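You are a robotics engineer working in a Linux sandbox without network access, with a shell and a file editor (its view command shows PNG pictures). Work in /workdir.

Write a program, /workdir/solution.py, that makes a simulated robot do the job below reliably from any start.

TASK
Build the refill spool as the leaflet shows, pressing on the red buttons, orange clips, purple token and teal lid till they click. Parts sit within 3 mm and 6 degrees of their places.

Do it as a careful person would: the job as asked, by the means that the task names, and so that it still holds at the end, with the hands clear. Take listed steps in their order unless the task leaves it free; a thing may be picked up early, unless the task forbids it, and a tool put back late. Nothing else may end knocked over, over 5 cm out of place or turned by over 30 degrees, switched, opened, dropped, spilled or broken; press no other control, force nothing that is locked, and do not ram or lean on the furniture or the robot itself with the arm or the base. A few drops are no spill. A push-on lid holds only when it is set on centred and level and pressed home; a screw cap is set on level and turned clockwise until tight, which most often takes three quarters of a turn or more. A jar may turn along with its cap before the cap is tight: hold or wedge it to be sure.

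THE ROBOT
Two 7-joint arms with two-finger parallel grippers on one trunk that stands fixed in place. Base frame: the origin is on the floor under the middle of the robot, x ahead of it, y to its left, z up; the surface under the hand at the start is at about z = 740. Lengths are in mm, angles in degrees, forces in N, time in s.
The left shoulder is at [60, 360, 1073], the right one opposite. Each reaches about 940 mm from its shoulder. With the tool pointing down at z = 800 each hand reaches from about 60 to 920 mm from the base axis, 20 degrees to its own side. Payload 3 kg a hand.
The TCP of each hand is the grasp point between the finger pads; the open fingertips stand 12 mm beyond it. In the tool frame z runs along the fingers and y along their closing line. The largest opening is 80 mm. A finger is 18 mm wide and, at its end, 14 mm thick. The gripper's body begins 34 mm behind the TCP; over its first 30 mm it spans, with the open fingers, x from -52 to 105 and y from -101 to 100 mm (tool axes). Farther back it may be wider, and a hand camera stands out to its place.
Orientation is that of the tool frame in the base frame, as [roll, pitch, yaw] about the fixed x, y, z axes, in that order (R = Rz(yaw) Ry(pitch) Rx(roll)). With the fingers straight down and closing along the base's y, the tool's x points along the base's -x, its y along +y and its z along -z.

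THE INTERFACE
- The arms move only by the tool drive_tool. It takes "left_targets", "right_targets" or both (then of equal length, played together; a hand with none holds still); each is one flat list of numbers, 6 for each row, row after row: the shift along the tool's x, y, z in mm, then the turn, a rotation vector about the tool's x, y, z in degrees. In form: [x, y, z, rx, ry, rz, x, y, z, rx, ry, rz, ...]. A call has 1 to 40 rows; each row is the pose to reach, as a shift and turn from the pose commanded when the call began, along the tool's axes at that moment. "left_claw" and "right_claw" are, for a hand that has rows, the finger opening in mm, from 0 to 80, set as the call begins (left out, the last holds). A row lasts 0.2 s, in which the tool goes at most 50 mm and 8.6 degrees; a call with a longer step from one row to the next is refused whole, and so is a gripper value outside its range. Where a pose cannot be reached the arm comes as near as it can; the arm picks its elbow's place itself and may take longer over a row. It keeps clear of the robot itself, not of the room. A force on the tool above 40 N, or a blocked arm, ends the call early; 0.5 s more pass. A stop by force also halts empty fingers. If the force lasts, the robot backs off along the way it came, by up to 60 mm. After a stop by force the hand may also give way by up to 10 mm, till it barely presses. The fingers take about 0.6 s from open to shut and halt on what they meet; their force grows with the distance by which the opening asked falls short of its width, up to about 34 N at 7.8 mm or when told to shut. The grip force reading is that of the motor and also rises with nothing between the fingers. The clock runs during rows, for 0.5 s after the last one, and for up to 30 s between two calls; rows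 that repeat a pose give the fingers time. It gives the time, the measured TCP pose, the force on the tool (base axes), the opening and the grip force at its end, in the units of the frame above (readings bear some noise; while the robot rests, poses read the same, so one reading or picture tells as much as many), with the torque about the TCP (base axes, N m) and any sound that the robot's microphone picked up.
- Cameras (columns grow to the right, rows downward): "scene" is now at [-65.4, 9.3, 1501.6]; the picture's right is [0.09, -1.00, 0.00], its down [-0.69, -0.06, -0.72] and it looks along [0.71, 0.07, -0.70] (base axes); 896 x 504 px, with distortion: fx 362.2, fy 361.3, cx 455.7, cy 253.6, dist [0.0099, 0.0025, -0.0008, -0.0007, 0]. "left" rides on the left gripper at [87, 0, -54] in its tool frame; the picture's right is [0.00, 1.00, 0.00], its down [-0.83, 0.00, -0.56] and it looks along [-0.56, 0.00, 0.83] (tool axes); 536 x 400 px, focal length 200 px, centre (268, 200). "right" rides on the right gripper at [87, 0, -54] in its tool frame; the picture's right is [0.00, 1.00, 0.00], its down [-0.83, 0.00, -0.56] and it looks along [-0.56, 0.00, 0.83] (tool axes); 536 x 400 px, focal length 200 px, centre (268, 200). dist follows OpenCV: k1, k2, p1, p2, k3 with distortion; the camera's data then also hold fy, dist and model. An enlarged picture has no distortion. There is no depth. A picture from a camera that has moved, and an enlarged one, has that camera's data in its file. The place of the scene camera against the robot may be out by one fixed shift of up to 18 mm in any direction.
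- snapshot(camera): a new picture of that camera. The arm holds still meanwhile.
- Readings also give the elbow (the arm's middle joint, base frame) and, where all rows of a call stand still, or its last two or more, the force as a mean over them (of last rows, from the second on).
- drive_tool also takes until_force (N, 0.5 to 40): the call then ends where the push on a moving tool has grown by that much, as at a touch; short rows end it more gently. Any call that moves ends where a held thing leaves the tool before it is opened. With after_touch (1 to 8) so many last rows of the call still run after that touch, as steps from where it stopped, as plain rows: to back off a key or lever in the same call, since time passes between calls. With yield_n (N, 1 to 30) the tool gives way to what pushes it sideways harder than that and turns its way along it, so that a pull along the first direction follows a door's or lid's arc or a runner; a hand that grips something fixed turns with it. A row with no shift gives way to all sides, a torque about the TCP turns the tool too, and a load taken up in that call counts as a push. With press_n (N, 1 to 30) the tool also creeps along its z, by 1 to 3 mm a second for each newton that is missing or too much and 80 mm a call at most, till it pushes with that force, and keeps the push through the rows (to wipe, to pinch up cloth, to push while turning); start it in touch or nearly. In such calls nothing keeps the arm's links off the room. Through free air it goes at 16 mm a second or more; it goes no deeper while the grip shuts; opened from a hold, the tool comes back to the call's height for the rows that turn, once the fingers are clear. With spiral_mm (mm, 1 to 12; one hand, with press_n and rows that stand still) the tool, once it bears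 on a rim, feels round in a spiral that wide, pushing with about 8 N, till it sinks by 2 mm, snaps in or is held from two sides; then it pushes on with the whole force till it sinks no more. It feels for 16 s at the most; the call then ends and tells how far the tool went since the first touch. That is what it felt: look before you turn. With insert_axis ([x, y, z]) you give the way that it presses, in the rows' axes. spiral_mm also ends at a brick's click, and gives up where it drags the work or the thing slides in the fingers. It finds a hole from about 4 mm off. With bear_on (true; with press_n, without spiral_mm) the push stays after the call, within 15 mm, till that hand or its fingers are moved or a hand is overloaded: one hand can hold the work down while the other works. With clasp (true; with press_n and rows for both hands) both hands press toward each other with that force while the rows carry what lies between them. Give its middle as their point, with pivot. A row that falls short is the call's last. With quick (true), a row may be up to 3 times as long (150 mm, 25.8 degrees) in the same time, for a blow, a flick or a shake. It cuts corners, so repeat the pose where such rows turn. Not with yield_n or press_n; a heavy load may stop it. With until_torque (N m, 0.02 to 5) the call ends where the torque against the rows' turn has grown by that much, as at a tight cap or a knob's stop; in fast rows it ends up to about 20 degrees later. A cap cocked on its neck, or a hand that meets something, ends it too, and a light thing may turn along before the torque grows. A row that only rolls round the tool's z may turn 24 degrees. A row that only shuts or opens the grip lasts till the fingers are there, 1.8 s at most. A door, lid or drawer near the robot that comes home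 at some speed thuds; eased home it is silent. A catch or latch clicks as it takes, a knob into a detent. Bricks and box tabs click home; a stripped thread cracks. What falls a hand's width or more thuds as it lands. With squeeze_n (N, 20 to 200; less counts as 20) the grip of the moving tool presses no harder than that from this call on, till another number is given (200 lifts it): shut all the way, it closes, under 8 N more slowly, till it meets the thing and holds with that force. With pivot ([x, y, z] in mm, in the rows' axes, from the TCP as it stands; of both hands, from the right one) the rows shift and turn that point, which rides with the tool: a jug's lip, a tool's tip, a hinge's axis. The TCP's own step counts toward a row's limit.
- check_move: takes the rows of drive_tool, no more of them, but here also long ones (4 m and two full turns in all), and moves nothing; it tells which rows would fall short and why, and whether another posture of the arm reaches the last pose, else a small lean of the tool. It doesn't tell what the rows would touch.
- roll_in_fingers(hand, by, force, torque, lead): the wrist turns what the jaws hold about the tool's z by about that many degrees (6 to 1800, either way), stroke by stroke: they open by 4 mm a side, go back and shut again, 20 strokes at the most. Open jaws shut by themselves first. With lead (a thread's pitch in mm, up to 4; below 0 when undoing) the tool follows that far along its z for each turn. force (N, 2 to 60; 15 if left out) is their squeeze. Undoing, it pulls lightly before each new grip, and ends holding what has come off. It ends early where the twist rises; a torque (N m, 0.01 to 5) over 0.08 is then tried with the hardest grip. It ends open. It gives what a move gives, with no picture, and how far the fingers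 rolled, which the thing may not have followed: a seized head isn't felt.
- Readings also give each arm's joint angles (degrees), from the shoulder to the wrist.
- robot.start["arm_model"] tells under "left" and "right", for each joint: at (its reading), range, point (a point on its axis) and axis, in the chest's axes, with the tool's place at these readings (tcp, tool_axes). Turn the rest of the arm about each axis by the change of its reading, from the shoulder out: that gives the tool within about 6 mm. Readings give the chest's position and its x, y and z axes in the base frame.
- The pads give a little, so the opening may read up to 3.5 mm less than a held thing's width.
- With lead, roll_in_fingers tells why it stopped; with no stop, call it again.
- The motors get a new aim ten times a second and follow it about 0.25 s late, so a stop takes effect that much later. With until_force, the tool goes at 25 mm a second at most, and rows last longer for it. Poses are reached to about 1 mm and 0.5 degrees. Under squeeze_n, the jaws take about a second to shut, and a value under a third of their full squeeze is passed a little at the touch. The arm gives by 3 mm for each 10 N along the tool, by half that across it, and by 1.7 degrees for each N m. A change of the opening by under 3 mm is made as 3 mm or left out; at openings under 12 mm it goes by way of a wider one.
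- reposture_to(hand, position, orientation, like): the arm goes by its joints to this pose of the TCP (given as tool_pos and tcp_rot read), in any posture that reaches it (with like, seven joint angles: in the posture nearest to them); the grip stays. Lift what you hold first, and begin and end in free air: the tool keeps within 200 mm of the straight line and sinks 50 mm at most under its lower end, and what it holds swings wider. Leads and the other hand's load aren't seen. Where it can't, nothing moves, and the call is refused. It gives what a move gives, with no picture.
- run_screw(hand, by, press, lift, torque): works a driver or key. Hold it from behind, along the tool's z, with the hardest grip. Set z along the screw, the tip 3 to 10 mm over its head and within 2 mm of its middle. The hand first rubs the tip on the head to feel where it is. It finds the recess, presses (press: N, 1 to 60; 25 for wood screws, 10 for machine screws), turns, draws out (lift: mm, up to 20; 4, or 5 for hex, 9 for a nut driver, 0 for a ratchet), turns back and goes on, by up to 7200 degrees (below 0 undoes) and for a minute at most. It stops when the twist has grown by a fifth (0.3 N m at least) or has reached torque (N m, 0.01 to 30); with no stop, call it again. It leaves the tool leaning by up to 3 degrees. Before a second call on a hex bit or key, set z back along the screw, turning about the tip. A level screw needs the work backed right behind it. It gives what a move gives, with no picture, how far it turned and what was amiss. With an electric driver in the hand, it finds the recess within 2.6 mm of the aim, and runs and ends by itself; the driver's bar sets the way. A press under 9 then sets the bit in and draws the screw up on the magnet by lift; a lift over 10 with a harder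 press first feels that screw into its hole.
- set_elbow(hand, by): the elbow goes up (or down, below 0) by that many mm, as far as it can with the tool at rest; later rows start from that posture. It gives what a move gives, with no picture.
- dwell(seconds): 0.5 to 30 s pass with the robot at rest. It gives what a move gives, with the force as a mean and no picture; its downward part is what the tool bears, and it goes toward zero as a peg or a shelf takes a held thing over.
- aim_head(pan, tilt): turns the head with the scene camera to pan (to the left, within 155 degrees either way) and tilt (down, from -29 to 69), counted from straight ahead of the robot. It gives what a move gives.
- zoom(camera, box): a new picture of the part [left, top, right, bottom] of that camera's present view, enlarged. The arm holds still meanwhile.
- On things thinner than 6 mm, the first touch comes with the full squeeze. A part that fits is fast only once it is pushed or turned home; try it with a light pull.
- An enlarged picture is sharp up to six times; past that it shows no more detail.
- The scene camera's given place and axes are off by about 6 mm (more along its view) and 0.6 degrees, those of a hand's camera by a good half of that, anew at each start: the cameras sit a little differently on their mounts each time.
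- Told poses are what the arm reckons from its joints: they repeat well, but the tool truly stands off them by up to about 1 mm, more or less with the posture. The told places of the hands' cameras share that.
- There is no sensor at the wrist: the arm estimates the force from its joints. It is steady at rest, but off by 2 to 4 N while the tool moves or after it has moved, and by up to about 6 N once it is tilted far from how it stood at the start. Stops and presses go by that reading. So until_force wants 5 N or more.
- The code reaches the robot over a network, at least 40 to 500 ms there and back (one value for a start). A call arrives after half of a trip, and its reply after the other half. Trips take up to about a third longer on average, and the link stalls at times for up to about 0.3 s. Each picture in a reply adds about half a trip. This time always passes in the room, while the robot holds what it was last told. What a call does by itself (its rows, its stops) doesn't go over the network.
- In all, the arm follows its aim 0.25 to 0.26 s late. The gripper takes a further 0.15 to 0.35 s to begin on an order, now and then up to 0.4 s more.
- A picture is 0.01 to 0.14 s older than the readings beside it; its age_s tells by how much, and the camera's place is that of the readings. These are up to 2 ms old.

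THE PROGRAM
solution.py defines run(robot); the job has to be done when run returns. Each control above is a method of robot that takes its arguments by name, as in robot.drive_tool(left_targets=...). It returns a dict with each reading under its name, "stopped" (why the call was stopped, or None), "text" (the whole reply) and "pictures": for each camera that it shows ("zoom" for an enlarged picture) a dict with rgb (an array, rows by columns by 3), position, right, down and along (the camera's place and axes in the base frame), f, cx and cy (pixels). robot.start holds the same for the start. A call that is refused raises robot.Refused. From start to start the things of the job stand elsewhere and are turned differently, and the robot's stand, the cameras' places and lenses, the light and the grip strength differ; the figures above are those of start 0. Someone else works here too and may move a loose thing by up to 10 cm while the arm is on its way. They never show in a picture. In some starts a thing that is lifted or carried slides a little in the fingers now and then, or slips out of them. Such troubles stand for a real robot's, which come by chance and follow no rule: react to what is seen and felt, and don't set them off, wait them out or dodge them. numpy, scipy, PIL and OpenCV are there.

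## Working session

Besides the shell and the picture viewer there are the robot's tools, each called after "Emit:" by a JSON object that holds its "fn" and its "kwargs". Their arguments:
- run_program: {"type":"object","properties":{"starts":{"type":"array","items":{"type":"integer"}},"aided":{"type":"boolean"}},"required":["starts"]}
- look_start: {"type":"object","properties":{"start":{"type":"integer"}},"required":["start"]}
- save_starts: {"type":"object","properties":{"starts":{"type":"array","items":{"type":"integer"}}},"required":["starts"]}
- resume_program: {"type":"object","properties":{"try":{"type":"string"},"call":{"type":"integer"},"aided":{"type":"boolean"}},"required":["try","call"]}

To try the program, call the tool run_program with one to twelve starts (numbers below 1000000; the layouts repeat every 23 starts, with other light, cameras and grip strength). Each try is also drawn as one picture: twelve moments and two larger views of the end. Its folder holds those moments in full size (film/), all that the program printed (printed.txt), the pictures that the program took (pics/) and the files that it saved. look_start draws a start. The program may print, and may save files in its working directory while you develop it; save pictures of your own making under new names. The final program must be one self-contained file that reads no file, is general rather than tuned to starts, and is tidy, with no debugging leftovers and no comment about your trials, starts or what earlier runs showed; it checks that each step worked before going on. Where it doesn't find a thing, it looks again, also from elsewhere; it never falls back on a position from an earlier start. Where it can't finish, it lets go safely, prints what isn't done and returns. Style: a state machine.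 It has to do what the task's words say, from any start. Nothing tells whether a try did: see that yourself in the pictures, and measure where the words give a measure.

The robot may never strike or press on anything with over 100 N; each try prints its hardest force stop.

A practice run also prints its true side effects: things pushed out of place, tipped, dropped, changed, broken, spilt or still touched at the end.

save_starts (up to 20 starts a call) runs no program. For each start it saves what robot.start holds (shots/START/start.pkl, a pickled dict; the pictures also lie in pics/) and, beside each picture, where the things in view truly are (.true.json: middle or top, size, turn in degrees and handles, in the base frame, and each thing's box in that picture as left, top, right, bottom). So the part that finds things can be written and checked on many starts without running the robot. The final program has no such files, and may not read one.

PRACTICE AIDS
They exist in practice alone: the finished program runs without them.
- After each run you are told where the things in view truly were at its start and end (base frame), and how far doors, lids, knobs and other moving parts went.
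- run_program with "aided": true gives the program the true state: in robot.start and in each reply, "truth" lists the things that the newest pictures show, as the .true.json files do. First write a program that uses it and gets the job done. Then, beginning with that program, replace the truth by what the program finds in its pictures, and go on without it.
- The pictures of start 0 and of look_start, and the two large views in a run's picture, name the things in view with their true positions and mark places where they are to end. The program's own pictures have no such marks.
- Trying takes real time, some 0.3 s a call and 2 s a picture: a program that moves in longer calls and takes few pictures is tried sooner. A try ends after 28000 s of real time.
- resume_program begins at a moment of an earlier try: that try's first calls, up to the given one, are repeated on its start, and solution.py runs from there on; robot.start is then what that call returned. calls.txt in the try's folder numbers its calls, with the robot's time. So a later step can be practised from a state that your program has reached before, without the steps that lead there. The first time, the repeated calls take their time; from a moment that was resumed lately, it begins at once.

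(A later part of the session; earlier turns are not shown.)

Emit:
{"fn": "run_program", "kwargs": {"starts": [69,70,71,72,73,74,75,76,77,78,79,80]}}

```text
start 69: the program ran to its end; ended at 1195 s after 605 calls; force stops 0; side effects: none; picture: runs/027_start69/film.png
truly, at the start (base frame, mm): post flange middle [796.0, 93.0, 771.0], turned -66.0 degrees; hub stave middle [725.0, 250.0, 763.0], turned -71.0 degrees; hub stave middle [658.0, 315.0, 763.0], turned -89.0 degrees; hub stave middle [637.0, 256.0, 763.0], turned -97.0 degrees; hub stave middle [689.0, 406.0, 763.0], turned -74.0 degrees; refill coil middle [877.0, 329.0, 762.0], turned -92.0 degrees; collar flange middle [768.0, -144.0, 748.0], turned -79.0 degrees; drier sleeve middle [697.0, 506.0, 771.0], turned -104.0 degrees; silica gel cartridge middle [753.0, 347.0, 766.0], turned -80.0 degrees; lock button middle [629.0, 82.0, 746.0], turned -85.0 degrees; lock button middle [582.0, 109.0, 746.0], turned -96.0 degrees; lock button middle [621.0, -56.0, 746.0], turned -130.0 degrees; lock button middle [639.0, 2.0, 746.0], turned -60.0 degrees; vented lid middle [910.0, -300.0, 746.0], turned -74.0 degrees; strand clip middle [603.0, -215.0, 746.0], turned -81.0 degrees; strand clip middle [608.0, -255.0, 746.0], turned -99.0 degrees
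truly, at the end (base frame, mm): post flange middle [709.0, 66.0, 771.0], turned -66.0 degrees; hub stave middle [743.0, 81.0, 767.0], turned 24.0 degrees; hub stave middle [724.0, 32.0, 767.0], turned -66.0 degrees; hub stave middle [675.0, 51.0, 767.0], turned -156.0 degrees; hub stave middle [694.0, 100.0, 767.0], turned 112.0 degrees; refill coil middle [709.0, 66.0, 766.0], turned -65.0 degrees; collar flange middle [708.0, 66.0, 798.0], turned -66.0 degrees; drier sleeve middle [708.0, 67.0, 785.0], turned -111.0 degrees; silica gel cartridge middle [709.0, 67.0, 785.0], turned -87.0 degrees; lock button middle [746.0, 82.0, 801.0], turned -33.0 degrees; lock button middle [672.0, 50.0, 801.0], turned -88.0 degrees; lock button middle [693.0, 102.0, 801.0], turned -107.0 degrees; lock button middle [725.0, 29.0, 801.0], turned -7.0 degrees; vented lid middle [708.0, 67.0, 819.0], turned -67.0 degrees; strand clip middle [737.0, -1.0, 801.0], turned -67.0 degrees; strand clip middle [679.0, 133.0, 801.0], turned -66.0 degrees
Setback: the post flange is not where it was seen
fitted 16 of 16

start 70: the program ran to its end; ended at 1081 s after 600 calls; force stops 0; side effects: none; picture: runs/027_start70/film.png
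truly, at the start (base frame, mm): post flange middle [791.0, 96.0, 771.0], turned -91.0 degrees; hub stave middle [629.0, 231.0, 763.0], turned -67.0 degrees; hub stave middle [636.0, 292.0, 763.0], turned -69.0 degrees; hub stave middle [631.0, 348.0, 763.0], turned -70.0 degrees; hub stave middle [675.0, 477.0, 763.0], turned -73.0 degrees; refill coil middle [790.0, 310.0, 762.0], turned -59.0 degrees; collar flange middle [783.0, -117.0, 748.0], turned -86.0 degrees; drier sleeve middle [801.0, 485.0, 771.0], turned -72.0 degrees; silica gel cartridge middle [895.0, 516.0, 766.0], turned -95.0 degrees; lock button middle [669.0, 48.0, 746.0], turned -83.0 degrees; lock button middle [656.0, -79.0, 746.0], turned -118.0 degrees; lock button middle [609.0, -79.0, 746.0], turned -89.0 degrees; lock button middle [653.0, -41.0, 746.0], turned -56.0 degrees; vented lid middle [922.0, -306.0, 746.0], turned -92.0 degrees; strand clip middle [695.0, -254.0, 746.0], turned -84.0 degrees; strand clip middle [615.0, -163.0, 746.0], turned -76.0 degrees
truly, at the end (base frame, mm): post flange middle [707.0, 70.0, 771.0], turned -61.0 degrees; hub stave middle [740.0, 88.0, 767.0], turned 29.0 degrees; hub stave middle [689.0, 102.0, 767.0], turned 119.0 degrees; hub stave middle [725.0, 38.0, 767.0], turned -61.0 degrees; hub stave middle [675.0, 52.0, 767.0], turned -151.0 degrees; refill coil middle [707.0, 69.0, 766.0], turned -60.0 degrees; collar flange middle [708.0, 70.0, 798.0], turned -61.0 degrees; drier sleeve middle [708.0, 70.0, 785.0], turned -72.0 degrees; silica gel cartridge middle [709.0, 69.0, 786.0], turned -96.0 degrees; lock button middle [726.0, 35.0, 801.0], turned -159.0 degrees; lock button middle [687.0, 105.0, 801.0], turned -104.0 degrees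; lock button middle [672.0, 51.0, 801.0], turned -105.0 degrees; lock button middle [742.0, 90.0, 801.0], turned -73.0 degrees; vented lid middle [708.0, 70.0, 819.0], turned -61.0 degrees; strand clip middle [744.0, 6.0, 801.0], turned -62.0 degrees; strand clip middle [672.0, 134.0, 801.0], turned -61.0 degrees
Setback: the refill coil has been moved
fitted 16 of 16

start 71: the program ran to its end; ended at 838 s after 529 calls; force stops 0; side effects: none; picture: runs/027_start71/film.png
truly, at the start (base frame, mm): post flange middle [800.0, 81.0, 771.0], turned -78.0 degrees; hub stave middle [608.0, 161.0, 763.0], turned -78.0 degrees; hub stave middle [632.0, 287.0, 763.0], turned -78.0 degrees; hub stave middle [617.0, 350.0, 763.0], turned -89.0 degrees; hub stave middle [611.0, 438.0, 763.0], turned -60.0 degrees; refill coil middle [773.0, 307.0, 762.0], turned -81.0 degrees; collar flange middle [805.0, -141.0, 748.0], turned -95.0 degrees; drier sleeve middle [727.0, 508.0, 771.0], turned -118.0 degrees; silica gel cartridge middle [821.0, 482.0, 766.0], turned -103.0 degrees; lock button middle [661.0, 75.0, 746.0], turned -114.0 degrees; lock button middle [654.0, -55.0, 746.0], turned -66.0 degrees; lock button middle [671.0, -101.0, 746.0], turned -61.0 degrees; lock button middle [592.0, -55.0, 746.0], turned -75.0 degrees; vented lid middle [815.0, -312.0, 746.0], turned -58.0 degrees; strand clip middle [714.0, -266.0, 746.0], turned -126.0 degrees; strand clip middle [603.0, -248.0, 746.0], turned -93.0 degrees
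truly, at the end (base frame, mm): post flange middle [730.0, 46.0, 771.0], turned -66.0 degrees; hub stave middle [764.0, 61.0, 767.0], turned 25.0 degrees; hub stave middle [715.0, 80.0, 767.0], turned 113.0 degrees; hub stave middle [696.0, 31.0, 767.0], turned -156.0 degrees; hub stave middle [745.0, 12.0, 767.0], turned -67.0 degrees; refill coil middle [729.0, 45.0, 766.0], turned -66.0 degrees; collar flange middle [729.0, 47.0, 798.0], turned -66.0 degrees; drier sleeve middle [729.0, 47.0, 785.0], turned -123.0 degrees; silica gel cartridge middle [729.0, 46.0, 784.0], turned -110.0 degrees; lock button middle [713.0, 83.0, 801.0], turned -134.0 degrees; lock button middle [766.0, 62.0, 801.0], turned -74.0 degrees; lock button middle [746.0, 10.0, 801.0], turned -37.0 degrees; lock button middle [693.0, 30.0, 801.0], turned -96.0 degrees; vented lid middle [729.0, 47.0, 819.0], turned -66.0 degrees; strand clip middle [699.0, 113.0, 801.0], turned -66.0 degrees; strand clip middle [759.0, -20.0, 801.0], turned -67.0 degrees
fitted 16 of 16

start 72: the program ran to its end; ended at 1033 s after 564 calls; force stops 0; side effects: none; picture: runs/027_start72/film.png
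truly, at the start (base frame, mm): post flange middle [793.0, 67.0, 771.0], turned -86.0 degrees; hub stave middle [666.0, 225.0, 763.0], turned -91.0 degrees; hub stave middle [713.0, 349.0, 763.0], turned -54.0 degrees; hub stave middle [602.0, 372.0, 763.0], turned -101.0 degrees; hub stave middle [678.0, 439.0, 763.0], turned -104.0 degrees; refill coil middle [849.0, 291.0, 762.0], turned -85.0 degrees; collar flange middle [819.0, -141.0, 748.0], turned -88.0 degrees; drier sleeve middle [802.0, 517.0, 771.0], turned -68.0 degrees; silica gel cartridge middle [892.0, 490.0, 766.0], turned -100.0 degrees; lock button middle [600.0, 136.0, 746.0], turned -82.0 degrees; lock button middle [590.0, -28.0, 746.0], turned -92.0 degrees; lock button middle [677.0, -163.0, 746.0], turned -116.0 degrees; lock button middle [623.0, -45.0, 746.0], turned -61.0 degrees; vented lid middle [923.0, -296.0, 746.0], turned -88.0 degrees; strand clip middle [701.0, -270.0, 746.0], turned -99.0 degrees; strand clip middle [658.0, -287.0, 746.0], turned -82.0 degrees
truly, at the end (base frame, mm): post flange middle [722.0, 46.0, 771.0], turned -55.0 degrees; hub stave middle [743.0, 16.0, 767.0], turned -54.0 degrees; hub stave middle [752.0, 67.0, 767.0], turned 35.0 degrees; hub stave middle [700.0, 76.0, 767.0], turned 124.0 degrees; hub stave middle [691.0, 25.0, 767.0], turned -144.0 degrees; refill coil middle [721.0, 47.0, 766.0], turned -54.0 degrees; collar flange middle [722.0, 46.0, 798.0], turned -55.0 degrees; drier sleeve middle [722.0, 46.0, 785.0], turned -62.0 degrees; silica gel cartridge middle [723.0, 47.0, 784.0], turned -111.0 degrees; lock button middle [699.0, 79.0, 801.0], turned -76.0 degrees; lock button middle [745.0, 13.0, 801.0], turned -148.0 degrees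; lock button middle [689.0, 23.0, 801.0], turned -127.0 degrees; lock button middle [755.0, 69.0, 801.0], turned -42.0 degrees; vented lid middle [722.0, 46.0, 819.0], turned -55.0 degrees; strand clip middle [680.0, 106.0, 801.0], turned -54.0 degrees; strand clip middle [763.0, -14.0, 801.0], turned -56.0 degrees
fitted 16 of 16

start 73: the program ran to its end; ended at 881 s after 561 calls; force stops 0; side effects: none; picture: runs/027_start73/film.png
truly, at the start (base frame, mm): post flange middle [794.0, 89.0, 771.0], turned -99.0 degrees; hub stave middle [646.0, 187.0, 763.0], turned -69.0 degrees; hub stave middle [625.0, 258.0, 763.0], turned -75.0 degrees; hub stave middle [653.0, 336.0, 763.0], turned -103.0 degrees; hub stave middle [673.0, 477.0, 763.0], turned -115.0 degrees; refill coil middle [859.0, 292.0, 762.0], turned -87.0 degrees; collar flange middle [782.0, -138.0, 748.0], turned -102.0 degrees; drier sleeve middle [758.0, 440.0, 771.0], turned -126.0 degrees; silica gel cartridge middle [867.0, 522.0, 766.0], turned -94.0 degrees; lock button middle [631.0, 66.0, 746.0], turned -85.0 degrees; lock button middle [643.0, 2.0, 746.0], turned -83.0 degrees; lock button middle [649.0, -141.0, 746.0], turned -66.0 degrees; lock button middle [605.0, -58.0, 746.0], turned -78.0 degrees; vented lid middle [796.0, -343.0, 746.0], turned -60.0 degrees; strand clip middle [705.0, -275.0, 746.0], turned -113.0 degrees; strand clip middle [661.0, -298.0, 746.0], turned -60.0 degrees
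truly, at the end (base frame, mm): post flange middle [706.0, 46.0, 771.0], turned -66.0 degrees; hub stave middle [691.0, 80.0, 767.0], turned 113.0 degrees; hub stave middle [739.0, 61.0, 767.0], turned 24.0 degrees; hub stave middle [721.0, 12.0, 767.0], turned -66.0 degrees; hub stave middle [672.0, 31.0, 767.0], turned -157.0 degrees; refill coil middle [705.0, 46.0, 766.0], turned -66.0 degrees; collar flange middle [706.0, 47.0, 798.0], turned -66.0 degrees; drier sleeve middle [707.0, 47.0, 785.0], turned -133.0 degrees; silica gel cartridge middle [706.0, 46.0, 784.0], turned -99.0 degrees; lock button middle [742.0, 62.0, 801.0], turned -32.0 degrees; lock button middle [690.0, 83.0, 801.0], turned -77.0 degrees; lock button middle [669.0, 30.0, 801.0], turned -74.0 degrees; lock button middle [722.0, 9.0, 801.0], turned -40.0 degrees; vented lid middle [707.0, 47.0, 819.0], turned -66.0 degrees; strand clip middle [735.0, -20.0, 801.0], turned -68.0 degrees; strand clip middle [677.0, 114.0, 801.0], turned -66.0 degrees
fitted 16 of 16

start 74: the program ran to its end; ended at 878 s after 569 calls; force stops 1, the hardest at 40 N; side effects: none; picture: runs/027_start74/film.png
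truly, at the start (base frame, mm): post flange middle [787.0, 117.0, 771.0], turned -99.0 degrees; hub stave middle [617.0, 247.0, 763.0], turned -93.0 degrees; hub stave middle [637.0, 173.0, 763.0], turned -63.0 degrees; hub stave middle [613.0, 332.0, 763.0], turned -71.0 degrees; hub stave middle [647.0, 480.0, 763.0], turned -100.0 degrees; refill coil middle [805.0, 324.0, 762.0], turned -79.0 degrees; collar flange middle [786.0, -151.0, 748.0], turned -93.0 degrees; drier sleeve middle [755.0, 486.0, 771.0], turned -61.0 degrees; silica gel cartridge middle [858.0, 524.0, 766.0], turned -90.0 degrees; lock button middle [650.0, -20.0, 746.0], turned -89.0 degrees; lock button middle [721.0, -33.0, 746.0], turned -66.0 degrees; lock button middle [659.0, 38.0, 746.0], turned -111.0 degrees; lock button middle [588.0, -154.0, 746.0], turned -57.0 degrees; vented lid middle [932.0, -248.0, 746.0], turned -88.0 degrees; strand clip middle [665.0, -143.0, 746.0], turned -81.0 degrees; strand clip middle [629.0, -281.0, 746.0], turned -58.0 degrees
truly, at the end (base frame, mm): post flange middle [701.0, 91.0, 771.0], turned -96.0 degrees; hub stave middle [664.0, 95.0, 767.0], turned 173.0 degrees; hub stave middle [705.0, 127.0, 767.0], turned 82.0 degrees; hub stave middle [737.0, 86.0, 767.0], turned -5.0 degrees; hub stave middle [697.0, 54.0, 767.0], turned -96.0 degrees; refill coil middle [700.0, 90.0, 766.0], turned -96.0 degrees; collar flange middle [701.0, 91.0, 798.0], turned -96.0 degrees; drier sleeve middle [702.0, 91.0, 785.0], turned -67.0 degrees; silica gel cartridge middle [702.0, 90.0, 784.0], turned -126.0 degrees; lock button middle [661.0, 95.0, 801.0], turned -141.0 degrees; lock button middle [705.0, 131.0, 801.0], turned -57.0 degrees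; lock button middle [740.0, 86.0, 801.0], turned -127.0 degrees; lock button middle [696.0, 51.0, 801.0], turned -63.0 degrees; vented lid middle [702.0, 91.0, 819.0], turned -97.0 degrees; strand clip middle [694.0, 18.0, 801.0], turned -96.0 degrees; strand clip middle [708.0, 164.0, 801.0], turned -96.0 degrees
fitted 16 of 16

start 75: the program ran to its end; ended at 1082 s after 577 calls; force stops 0; side effects: none; picture: runs/027_start75/film.png
truly, at the start (base frame, mm): post flange middle [778.0, 82.0, 771.0], turned -90.0 degrees; hub stave middle [622.0, 237.0, 763.0], turned -83.0 degrees; hub stave middle [640.0, 184.0, 763.0], turned -86.0 degrees; hub stave middle [650.0, 310.0, 763.0], turned -78.0 degrees; hub stave middle [641.0, 456.0, 763.0], turned -112.0 degrees; refill coil middle [795.0, 338.0, 762.0], turned -108.0 degrees; collar flange middle [786.0, -138.0, 748.0], turned -104.0 degrees; drier sleeve middle [830.0, 526.0, 771.0], turned -61.0 degrees; silica gel cartridge middle [949.0, 398.0, 766.0], turned -97.0 degrees; lock button middle [628.0, 116.0, 746.0], turned -94.0 degrees; lock button middle [598.0, 20.0, 746.0], turned -74.0 degrees; lock button middle [656.0, 33.0, 746.0], turned -108.0 degrees; lock button middle [644.0, -111.0, 746.0], turned -102.0 degrees; vented lid middle [868.0, -321.0, 746.0], turned -60.0 degrees; strand clip middle [620.0, -160.0, 746.0], turned -88.0 degrees; strand clip middle [605.0, -215.0, 746.0], turned -94.0 degrees
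truly, at the end (base frame, mm): post flange middle [726.0, 47.0, 771.0], turned -62.0 degrees; hub stave middle [759.0, 64.0, 767.0], turned 27.0 degrees; hub stave middle [743.0, 15.0, 767.0], turned -62.0 degrees; hub stave middle [709.0, 80.0, 767.0], turned 117.0 degrees; hub stave middle [693.0, 30.0, 767.0], turned -154.0 degrees; refill coil middle [725.0, 48.0, 766.0], turned -64.0 degrees; collar flange middle [726.0, 47.0, 798.0], turned -63.0 degrees; drier sleeve middle [726.0, 48.0, 785.0], turned -65.0 degrees; silica gel cartridge middle [727.0, 47.0, 784.0], turned -101.0 degrees; lock button middle [745.0, 12.0, 801.0], turned -113.0 degrees; lock button middle [691.0, 29.0, 801.0], turned -76.0 degrees; lock button middle [762.0, 66.0, 801.0], turned -36.0 degrees; lock button middle [708.0, 83.0, 801.0], turned -89.0 degrees; vented lid middle [726.0, 48.0, 819.0], turned -3.0 degrees; strand clip middle [693.0, 112.0, 801.0], turned -62.0 degrees; strand clip middle [760.0, -18.0, 801.0], turned -63.0 degrees
Setback: the refill coil has been moved
fitted 16 of 16

start 76: the program ran to its end; ended at 2750 s after 1313 calls; force stops 0; side effects: none; picture: runs/027_start76/film.png
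truly, at the start (base frame, mm): post flange middle [822.0, 107.0, 771.0], turned -95.0 degrees; hub stave middle [649.0, 184.0, 763.0], turned -97.0 degrees; hub stave middle [669.0, 254.0, 763.0], turned -109.0 degrees; hub stave middle [613.0, 360.0, 763.0], turned -77.0 degrees; hub stave middle [627.0, 434.0, 763.0], turned -61.0 degrees; refill coil middle [811.0, 330.0, 762.0], turned -108.0 degrees; collar flange middle [829.0, -122.0, 748.0], turned -96.0 degrees; drier sleeve middle [773.0, 510.0, 771.0], turned -80.0 degrees; silica gel cartridge middle [852.0, 509.0, 766.0], turned -106.0 degrees; lock button middle [613.0, 92.0, 746.0], turned -70.0 degrees; lock button middle [584.0, 13.0, 746.0], turned -59.0 degrees; lock button middle [635.0, 25.0, 746.0], turned -55.0 degrees; lock button middle [697.0, -111.0, 746.0], turned -94.0 degrees; vented lid middle [873.0, -300.0, 746.0], turned -88.0 degrees; strand clip middle [698.0, -255.0, 746.0], turned -52.0 degrees; strand clip middle [661.0, -162.0, 746.0], turned -54.0 degrees
truly, at the end (base frame, mm): post flange middle [822.0, 107.0, 771.0], turned -95.0 degrees; hub stave middle [649.0, 184.0, 763.0], turned -97.0 degrees; hub stave middle [669.0, 254.0, 763.0], turned -109.0 degrees; hub stave middle [613.0, 360.0, 763.0], turned -77.0 degrees; hub stave middle [627.0, 434.0, 763.0], turned -61.0 degrees; refill coil middle [811.0, 330.0, 762.0], turned -108.0 degrees; collar flange middle [895.0, -70.0, 748.0], turned -94.0 degrees; drier sleeve middle [773.0, 510.0, 771.0], turned -80.0 degrees; silica gel cartridge middle [852.0, 509.0, 766.0], turned -106.0 degrees; lock button middle [613.0, 92.0, 746.0], turned -70.0 degrees; lock button middle [584.0, 13.0, 746.0], turned -59.0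 degrees; lock button middle [635.0, 25.0, 746.0], turned -55.0 degrees; lock button middle [697.0, -111.0, 746.0], turned -94.0 degrees; vented lid middle [873.0, -300.0, 746.0], turned -88.0 degrees; strand clip middle [698.0, -255.0, 746.0], turned -52.0 degrees; strand clip middle [661.0, -162.0, 746.0], turned -54.0 degrees
Setback: the lock button is not where it was seen
Setback: the lock button is not where it was seen
Setback: the lock button is not where it was seen
Setback: the lock button is not where it was seen
Setback: the lock button is not where it was seen
Setback: the lock button is not where it was seen
Setback: the lock button is not where it was seen
Setback: the lock button is not where it was seen
Setback: the lock button is not where it was seen
Setback: the lock button is not where it was seen
Setback: the lock button is not where it was seen
Setback: the lock button is not where it was seen
Setback: the lock button is not where it was seen
Setback: the lock button is not where it was seen
Setback: the lock button is not where it was seen
Setback: the lock button is not where it was seen
Setback: the lock button is not where it was seen
Not done: hub stave, hub stave, hub stave, hub stave, refill coil, collar flange, lock button, lock button, lock button, lock button, drier sleeve, silica gel cartridge, vented lid, purple token, strand clip, strand clip
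fitted 0 of 16

start 77: the program ran to its end; ended at 1059 s after 617 calls; force stops 0; side effects: none; picture: runs/027_start77/film.png
truly, at the start (base frame, mm): post flange middle [761.0, 106.0, 771.0], turned -80.0 degrees; hub stave middle [608.0, 235.0, 763.0], turned -90.0 degrees; hub stave middle [669.0, 311.0, 763.0], turned -68.0 degrees; hub stave middle [681.0, 244.0, 763.0], turned -99.0 degrees; hub stave middle [667.0, 438.0, 763.0], turned -96.0 degrees; refill coil middle [837.0, 330.0, 762.0], turned -115.0 degrees; collar flange middle [781.0, -112.0, 748.0], turned -96.0 degrees; drier sleeve middle [749.0, 513.0, 771.0], turned -71.0 degrees; silica gel cartridge middle [864.0, 482.0, 766.0], turned -119.0 degrees; lock button middle [629.0, 110.0, 746.0], turned -59.0 degrees; lock button middle [604.0, 34.0, 746.0], turned -57.0 degrees; lock button middle [606.0, -57.0, 746.0], turned -95.0 degrees; lock button middle [649.0, -127.0, 746.0], turned -93.0 degrees; vented lid middle [821.0, -299.0, 746.0], turned -66.0 degrees; strand clip middle [610.0, -196.0, 746.0], turned -107.0 degrees; strand clip middle [604.0, -283.0, 746.0], turned -114.0 degrees
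truly, at the end (base frame, mm): post flange middle [712.0, 58.0, 771.0], turned -66.0 degrees; hub stave middle [697.0, 93.0, 767.0], turned 113.0 degrees; hub stave middle [746.0, 73.0, 767.0], turned 23.0 degrees; hub stave middle [727.0, 25.0, 767.0], turned -66.0 degrees; hub stave middle [678.0, 43.0, 767.0], turned -157.0 degrees; refill coil middle [711.0, 59.0, 766.0], turned -156.0 degrees; collar flange middle [712.0, 58.0, 798.0], turned -66.0 degrees; drier sleeve middle [712.0, 59.0, 785.0], turned -93.0 degrees; silica gel cartridge middle [711.0, 59.0, 784.0], turned -126.0 degrees; lock button middle [696.0, 95.0, 801.0], turned -65.0 degrees; lock button middle [749.0, 74.0, 801.0], turned -34.0 degrees; lock button middle [728.0, 22.0, 801.0], turned -55.0 degrees; lock button middle [675.0, 42.0, 801.0], turned -99.0 degrees; vented lid middle [712.0, 59.0, 819.0], turned -66.0 degrees; strand clip middle [741.0, -8.0, 801.0], turned -66.0 degrees; strand clip middle [682.0, 125.0, 801.0], turned -66.0 degrees
Setback: the spool is not where it was seen
Setback: a part has slipped out of the left hand
fitted 16 of 16

start 78: the program ran to its end; ended at 1049 s after 659 calls; force stops 1, the hardest at 40 N; side effects: none; picture: runs/027_start78/film.png
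truly, at the start (base frame, mm): post flange middle [775.0, 109.0, 771.0], turned -102.0 degrees; hub stave middle [604.0, 246.0, 763.0], turned -100.0 degrees; hub stave middle [603.0, 296.0, 763.0], turned -90.0 degrees; hub stave middle [630.0, 369.0, 763.0], turned -76.0 degrees; hub stave middle [612.0, 443.0, 763.0], turned -67.0 degrees; refill coil middle [780.0, 332.0, 762.0], turned -111.0 degrees; collar flange middle [826.0, -150.0, 748.0], turned -89.0 degrees; drier sleeve middle [700.0, 492.0, 771.0], turned -69.0 degrees; silica gel cartridge middle [925.0, 393.0, 766.0], turned -108.0 degrees; lock button middle [598.0, 175.0, 746.0], turned -101.0 degrees; lock button middle [656.0, -90.0, 746.0], turned -69.0 degrees; lock button middle [610.0, -52.0, 746.0], turned -125.0 degrees; lock button middle [617.0, -98.0, 746.0], turned -119.0 degrees; vented lid middle [735.0, -338.0, 746.0], turned -96.0 degrees; strand clip middle [595.0, -167.0, 746.0], turned -111.0 degrees; strand clip middle [643.0, -229.0, 746.0], turned -74.0 degrees
truly, at the end (base frame, mm): post flange middle [708.0, 44.0, 771.0], turned -73.0 degrees; hub stave middle [698.0, 80.0, 767.0], turned 106.0 degrees; hub stave middle [744.0, 55.0, 767.0], turned 16.0 degrees; hub stave middle [673.0, 34.0, 767.0], turned -164.0 degrees; hub stave middle [719.0, 9.0, 767.0], turned -73.0 degrees; refill coil middle [708.0, 45.0, 766.0], turned -164.0 degrees; collar flange middle [708.0, 45.0, 798.0], turned -73.0 degrees; drier sleeve middle [708.0, 45.0, 785.0], turned -67.0 degrees; silica gel cartridge middle [707.0, 44.0, 784.0], turned -105.0 degrees; lock button middle [720.0, 6.0, 801.0], turned -99.0 degrees; lock button middle [697.0, 83.0, 801.0], turned -66.0 degrees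; lock button middle [747.0, 56.0, 801.0], turned -128.0 degrees; lock button middle [670.0, 33.0, 801.0], turned -147.0 degrees; vented lid middle [708.0, 45.0, 819.0], turned -73.0 degrees; strand clip middle [687.0, 115.0, 801.0], turned -72.0 degrees; strand clip middle [729.0, -25.0, 801.0], turned -74.0 degrees
Setback: the left hand was stopped: stopped in row 5 (left hand): the force on the tool passed its limit at 40 N (the readings are from after the stop); the commanded pose is now the measured one
Setback: a part has slipped out of the left hand
fitted 16 of 16

start 79: the program ran to its end; ended at 1079 s after 593 calls; force stops 0; side effects: none; picture: runs/027_start79/film.png
truly, at the start (base frame, mm): post flange middle [783.0, 130.0, 771.0], turned -92.0 degrees; hub stave middle [614.0, 172.0, 763.0], turned -89.0 degrees; hub stave middle [627.0, 303.0, 763.0], turned -102.0 degrees; hub stave middle [721.0, 439.0, 763.0], turned -95.0 degrees; hub stave middle [656.0, 372.0, 763.0], turned -60.0 degrees; refill coil middle [847.0, 348.0, 762.0], turned -89.0 degrees; collar flange middle [762.0, -127.0, 748.0], turned -106.0 degrees; drier sleeve middle [735.0, 525.0, 771.0], turned -96.0 degrees; silica gel cartridge middle [825.0, 471.0, 766.0], turned -105.0 degrees; lock button middle [598.0, 132.0, 746.0], turned -74.0 degrees; lock button middle [622.0, 3.0, 746.0], turned -111.0 degrees; lock button middle [624.0, 46.0, 746.0], turned -105.0 degrees; lock button middle [603.0, -139.0, 746.0], turned -54.0 degrees; vented lid middle [903.0, -303.0, 746.0], turned -88.0 degrees; strand clip middle [595.0, -199.0, 746.0], turned -74.0 degrees; strand clip middle [763.0, -301.0, 746.0], turned -59.0 degrees
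truly, at the end (base frame, mm): post flange middle [705.0, 57.0, 771.0], turned -56.0 degrees; hub stave middle [684.0, 87.0, 767.0], turned 123.0 degrees; hub stave middle [674.0, 36.0, 767.0], turned -145.0 degrees; hub stave middle [735.0, 78.0, 767.0], turned 34.0 degrees; hub stave middle [725.0, 26.0, 767.0], turned -56.0 degrees; refill coil middle [704.0, 57.0, 766.0], turned -56.0 degrees; collar flange middle [705.0, 57.0, 798.0], turned -55.0 degrees; drier sleeve middle [705.0, 57.0, 785.0], turned -91.0 degrees; silica gel cartridge middle [706.0, 57.0, 784.0], turned -99.0 degrees; lock button middle [727.0, 24.0, 801.0], turned -69.0 degrees; lock button middle [671.0, 34.0, 801.0], turned -122.0 degrees; lock button middle [738.0, 79.0, 801.0], turned -146.0 degrees; lock button middle [682.0, 90.0, 801.0], turned -49.0 degrees; vented lid middle [705.0, 57.0, 819.0], turned -56.0 degrees; strand clip middle [664.0, 117.0, 801.0], turned -54.0 degrees; strand clip middle [747.0, -3.0, 801.0], turned -56.0 degrees
Setback: the strand clip is not where it was seen
fitted 16 of 16

start 80: the program ran to its end; ended at 1091 s after 545 calls; force stops 0; side effects: none; picture: runs/027_start80/film.png
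truly, at the start (base frame, mm): post flange middle [764.0, 91.0, 771.0], turned -112.0 degrees; hub stave middle [614.0, 254.0, 763.0], turned -112.0 degrees; hub stave middle [596.0, 313.0, 763.0], turned -84.0 degrees; hub stave middle [722.0, 444.0, 763.0], turned -88.0 degrees; hub stave middle [649.0, 361.0, 763.0], turned -93.0 degrees; refill coil middle [787.0, 329.0, 762.0], turned -96.0 degrees; collar flange middle [803.0, -145.0, 748.0], turned -85.0 degrees; drier sleeve middle [731.0, 508.0, 771.0], turned -117.0 degrees; silica gel cartridge middle [936.0, 501.0, 766.0], turned -117.0 degrees; lock button middle [593.0, 132.0, 746.0], turned -97.0 degrees; lock button middle [591.0, 72.0, 746.0], turned -68.0 degrees; lock button middle [595.0, -11.0, 746.0], turned -115.0 degrees; lock button middle [621.0, -144.0, 746.0], turned -120.0 degrees; vented lid middle [896.0, -327.0, 746.0], turned -70.0 degrees; strand clip middle [586.0, -228.0, 746.0], turned -115.0 degrees; strand clip middle [673.0, -199.0, 746.0], turned -113.0 degrees
truly, at the end (base frame, mm): post flange middle [706.0, 36.0, 771.0], turned -80.0 degrees; hub stave middle [670.0, 29.0, 767.0], turned -170.0 degrees; hub stave middle [713.0, 0.0, 767.0], turned -80.0 degrees; hub stave middle [742.0, 42.0, 767.0], turned 10.0 degrees; hub stave middle [700.0, 72.0, 767.0], turned 101.0 degrees; refill coil middle [707.0, 35.0, 766.0], turned -81.0 degrees; collar flange middle [705.0, 36.0, 798.0], turned -80.0 degrees; drier sleeve middle [706.0, 36.0, 785.0], turned -123.0 degrees; lock button middle [713.0, -4.0, 801.0], turned -102.0 degrees; lock button middle [746.0, 43.0, 801.0], turned -27.0 degrees; lock button middle [667.0, 29.0, 801.0], turned -135.0 degrees;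 lock button middle [699.0, 75.0, 801.0], turned -110.0 degrees; vented lid middle [706.0, 36.0, 819.0], turned -80.0 degrees; strand clip middle [693.0, 108.0, 801.0], turned -80.0 degrees; strand clip middle [718.0, -36.0, 801.0], turned -80.0 degrees; colour token middle [636.0, 24.0, 800.0], turned -93.0 degrees
fitted 16 of 16
```

```bash
cd /workdir && ls runs | tail -15 && wc -l src/*.py && cat dev/lg.sh && head -60 runs/027_start76/log.txt | cut -c1-220
```

```text
026_start53
026_start54
026_start55
027_start69
027_start70
027_start71
027_start72
027_start73
027_start74
027_start75
027_start76
027_start77
027_start78
027_start79
027_start80
  103 src/10_basics.py
  260 src/20_parts.py
  388 src/30_vision.py
  229 src/40_arm.py
  432 src/50_bench.py
  457 src/60_job.py
 1869 total
#!/bin/bash
# usage: lg.sh run [from-regex [n]]
f=$(ls -d /workdir/runs/$1*)/log.txt
sed -e 's/; the commanded pose now lies on the row.s line, as far along as the tool got//' -e 's/stopped in row/stop/' -e "s/'until_force'/uf/" -e "s/'left_claw'/claw/" -e "s/'right_claw'/claw/" -e 's/  */ /g' -e 's/ el[0-9]* / /' $f | grep -v "zoom\|take_stock\|map_table\|stance_to_put" | awk -v r="${2:-.}" -v n="${3:-60}" '$0~r{p=1} p&&n-->0' | cut -c1-${W:-170}
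== measure #0 t0 
    #1 t3 l n12  [ 379.2  550.7 1000. ] yaw180.0 F [ 0.9 -1.4 -0.9] w 80.0 el1391 
    #2 t6 r n12  [ 380.4 -549.8  999.9] yaw179.9 F [0.9 0.4 1.1] w 80.0 el1390 
    #3 zoom scene [225, 183, 433, 301]
    #4 zoom scene [418, 185, 617, 297]
  orient: post flange q1.00 [824.05 108.54 752.83  -5.45] 
  orient: post flange q0.89 [ 829.95 -119.81  750.98   -6.45] 
  orient: collar flange q0.51 [823.74 108.55 753.14  84.58] 
  orient: collar flange q0.82 [ 829.34 -119.73  751.54  263.57] 
  calibrate: [-3.87 -5.78 15.68 -0.25  0.22 -0.26] q0.89 [array([837.7 , 108.56, 740.  , -95.27]), array([ 843.07, -120.13,  740.  ,  263.79])] 
  orient: refill coil q0.93 [828.63 330.99 740.   -18.01] 
  orient: drier sleeve q0.95 [793.07 511.71 740.     0.  ] 
  orient: vented lid q0.98 [ 885.3  -298.4   740.    -27.97] 
  orient: silica gel cartridge q0.81 [871.25 510.25 740.     0.  ] 
  orient: lock button q1.00 [ 711.52 -108.46  740.      0.  ] 
  orient: lock button q1.00 [629.18  94.89 740.     0.  ] 
  orient: lock button q1.00 [599.82  16.14 740.     0.  ] 
  orient: lock button q1.00 [650.13  28.09 740.     0.  ] 
  orient: purple token q1.00 [ 723.97 -324.58  740.      0.  ] 
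  orient: strand clip q0.98 [ 675.09 -159.24  740.    124.75] 
  orient: strand clip q0.97 [ 710.87 -252.07  740.    127.05] 
  orient: hub stave q0.99 [684.94 254.03 740.   250.31] 
  orient: hub stave q1.00 [665.   183.32 740.   262.36] 
  orient: hub stave q1.00 [631.8  360.18 740.   282.32] 
  orient: hub stave q1.00 [647.47 434.13 740.   298.63] 
  take_stock: flan(843,-120,264) coil(829,331,-18) slee(793,512,0) lid(885,-298,-28) cart(871,510,0) butt(712,-108,0) butt(629,95,0) butt(600,16,0) butt(650,28,0) toke(724,-325,0) clip(675,-159,125) clip(711,-252,127) st
  map_table: 217 tops [400.] 
    #5 t18 r n17 {'right_claw': 0.0} [694.9 -29.3 890.1] yaw180.0 F [-0.5  0.9  1.9] w 0.0 el1257 
    #6 t20 r n6  [695.2 -29.9 782.4] yaw180.0 F [1.1 1.9 2.1] w 0.0 el1204 
    #7 t25 r n28 {'until_force': 8} [695.  -30.  752.7] yaw180.0 F [0.8 2.4 3.1] w 0.0 el1185 stopped in row 18 (right hand): FORCE; the commanded pose now lies on the row's line, as far along as the tool got
    #8 t26 r n13 {'until_force': 8} [694.9 -30.  752.7] yaw180.0 F [0.3 1.3 2.8] w 0.0 el1185 stopped in row 4 (right hand): FORCE; the commanded pose now lies on the row's line, as far along as the tool got
    #9 t28 r n4  [695.1 -30.  782.3] yaw180.0 F [1.5 2.2 0.3] w 0.0 el1204 
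    #10 t30 r n6 {'right_claw': 80.0} [694.5 -30.2 902.4] yaw-180.0 F [1.  1.2 1.1] w 79.6 el1262 
    #11 t34 r n17  [ 380.2 -549.7  999.6] yaw180.0 F [1.  1.9 0.8] w 79.6 el1390 
  feel_table: 740.70 
    #12 t38 l n16  [768.6 130.3 920.3] yaw162.1 F [ 1.6 -0.5 -1.1] w 80.0 el1239 
    #13 zoom left [156, 96, 380, 263]
    #14 t41 l n13  [794.1  73.4 891.1] yaw-128.8 F [ 1.9  0.1 -1.2] w 80.0 el1164 
    #15 t43 l n4  [794.3  73.5 870.7] yaw-128.8 F [ 0.  -0.8 -0.4] w 80.0 el1156 
    #16 zoom left [151, 91, 383, 264]
    #17 t45 l n4  [794.6  73.2 890.3] yaw-128.8 F [ 1.  -0.8 -1.2] w 80.0 el1162 
    #18 t48 l n13  [801.1 109.8 891.4] yaw161.4 F [ 1.4 -1.7 -0.7] w 80.0 el1177 
    #19 t50 l n4  [801.1 109.9 850.4] yaw161.4 F [ 1.3 -0.7 -1.1] w 80.0 el1159 
    #20 zoom left [135, 72, 400, 270]
    #21 t52 l n4  [802.  108.9 890.7] yaw161.4 F [ 1.7 -0.8 -1. ] w 80.0 el1175 
    #22 t55 l n13  [816.9 140.8 890.6] yaw91.3 F [ 1.1 -1.1 -1.2] w 80.0 el1162 
    #23 t56 l n4  [816.9 140.8 870.3] yaw91.3 F [ 0.7 -0.9 -1.3] w 80.0 el1154 
    #24 zoom left [153, 90, 385, 264]
  calibrate: [ 6.68  2.26  1.78  0.23 -0.31  0.18] q1.00 [array([821.86, 107.03, 740.7 , -94.98])] 
    #25 t58 l n4  [817.7 140.6 890.7] yaw91.3 F [ 1.7  0.4 -0.4] w 80.0 el1161 
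    #26 t63 l n17  [379.5 549.4 999.5] yaw180.0 F [ 2.8 -0.6  0.2] w 80.0 el1393 
    #27 t67 r n16  [ 773.8 -140.8  920.7] yaw-162.9 F [1.7 0.9 1.6] w 79.6 el1238 
    #28 zoom right [156, 95, 380, 262]
    #29 t70 r n13  [ 815.8 -131.4  890.5] yaw-90.9 F [ 0.2 -0.5  2.7] w 79.6 el1160 
    #30 t72 r n4  [ 815.7 -131.5  870.9] yaw-90.9 F [3.3 0.  3.1] w 79.6 el1152 
    #31 zoom right [98, 123, 301, 275]
    #32 t74 r n4  [ 814.7 -131.2  891. ] yaw-90.9 F [1.9 1.8 2. ] w 79.6 el1162 
    #33 t77 r n13  [ 807.4 -102.5  890.7] yaw-160.7 F [0.6 1.3 2.4] w 79.6 el1161 
    #34 t79 r n4  [ 806.3 -101.6  850.9] yaw-160.7 F [1.7 1.3 2.7] w 79.6 el1145 
    #35 zoom right [172, 160, 361, 301]
```

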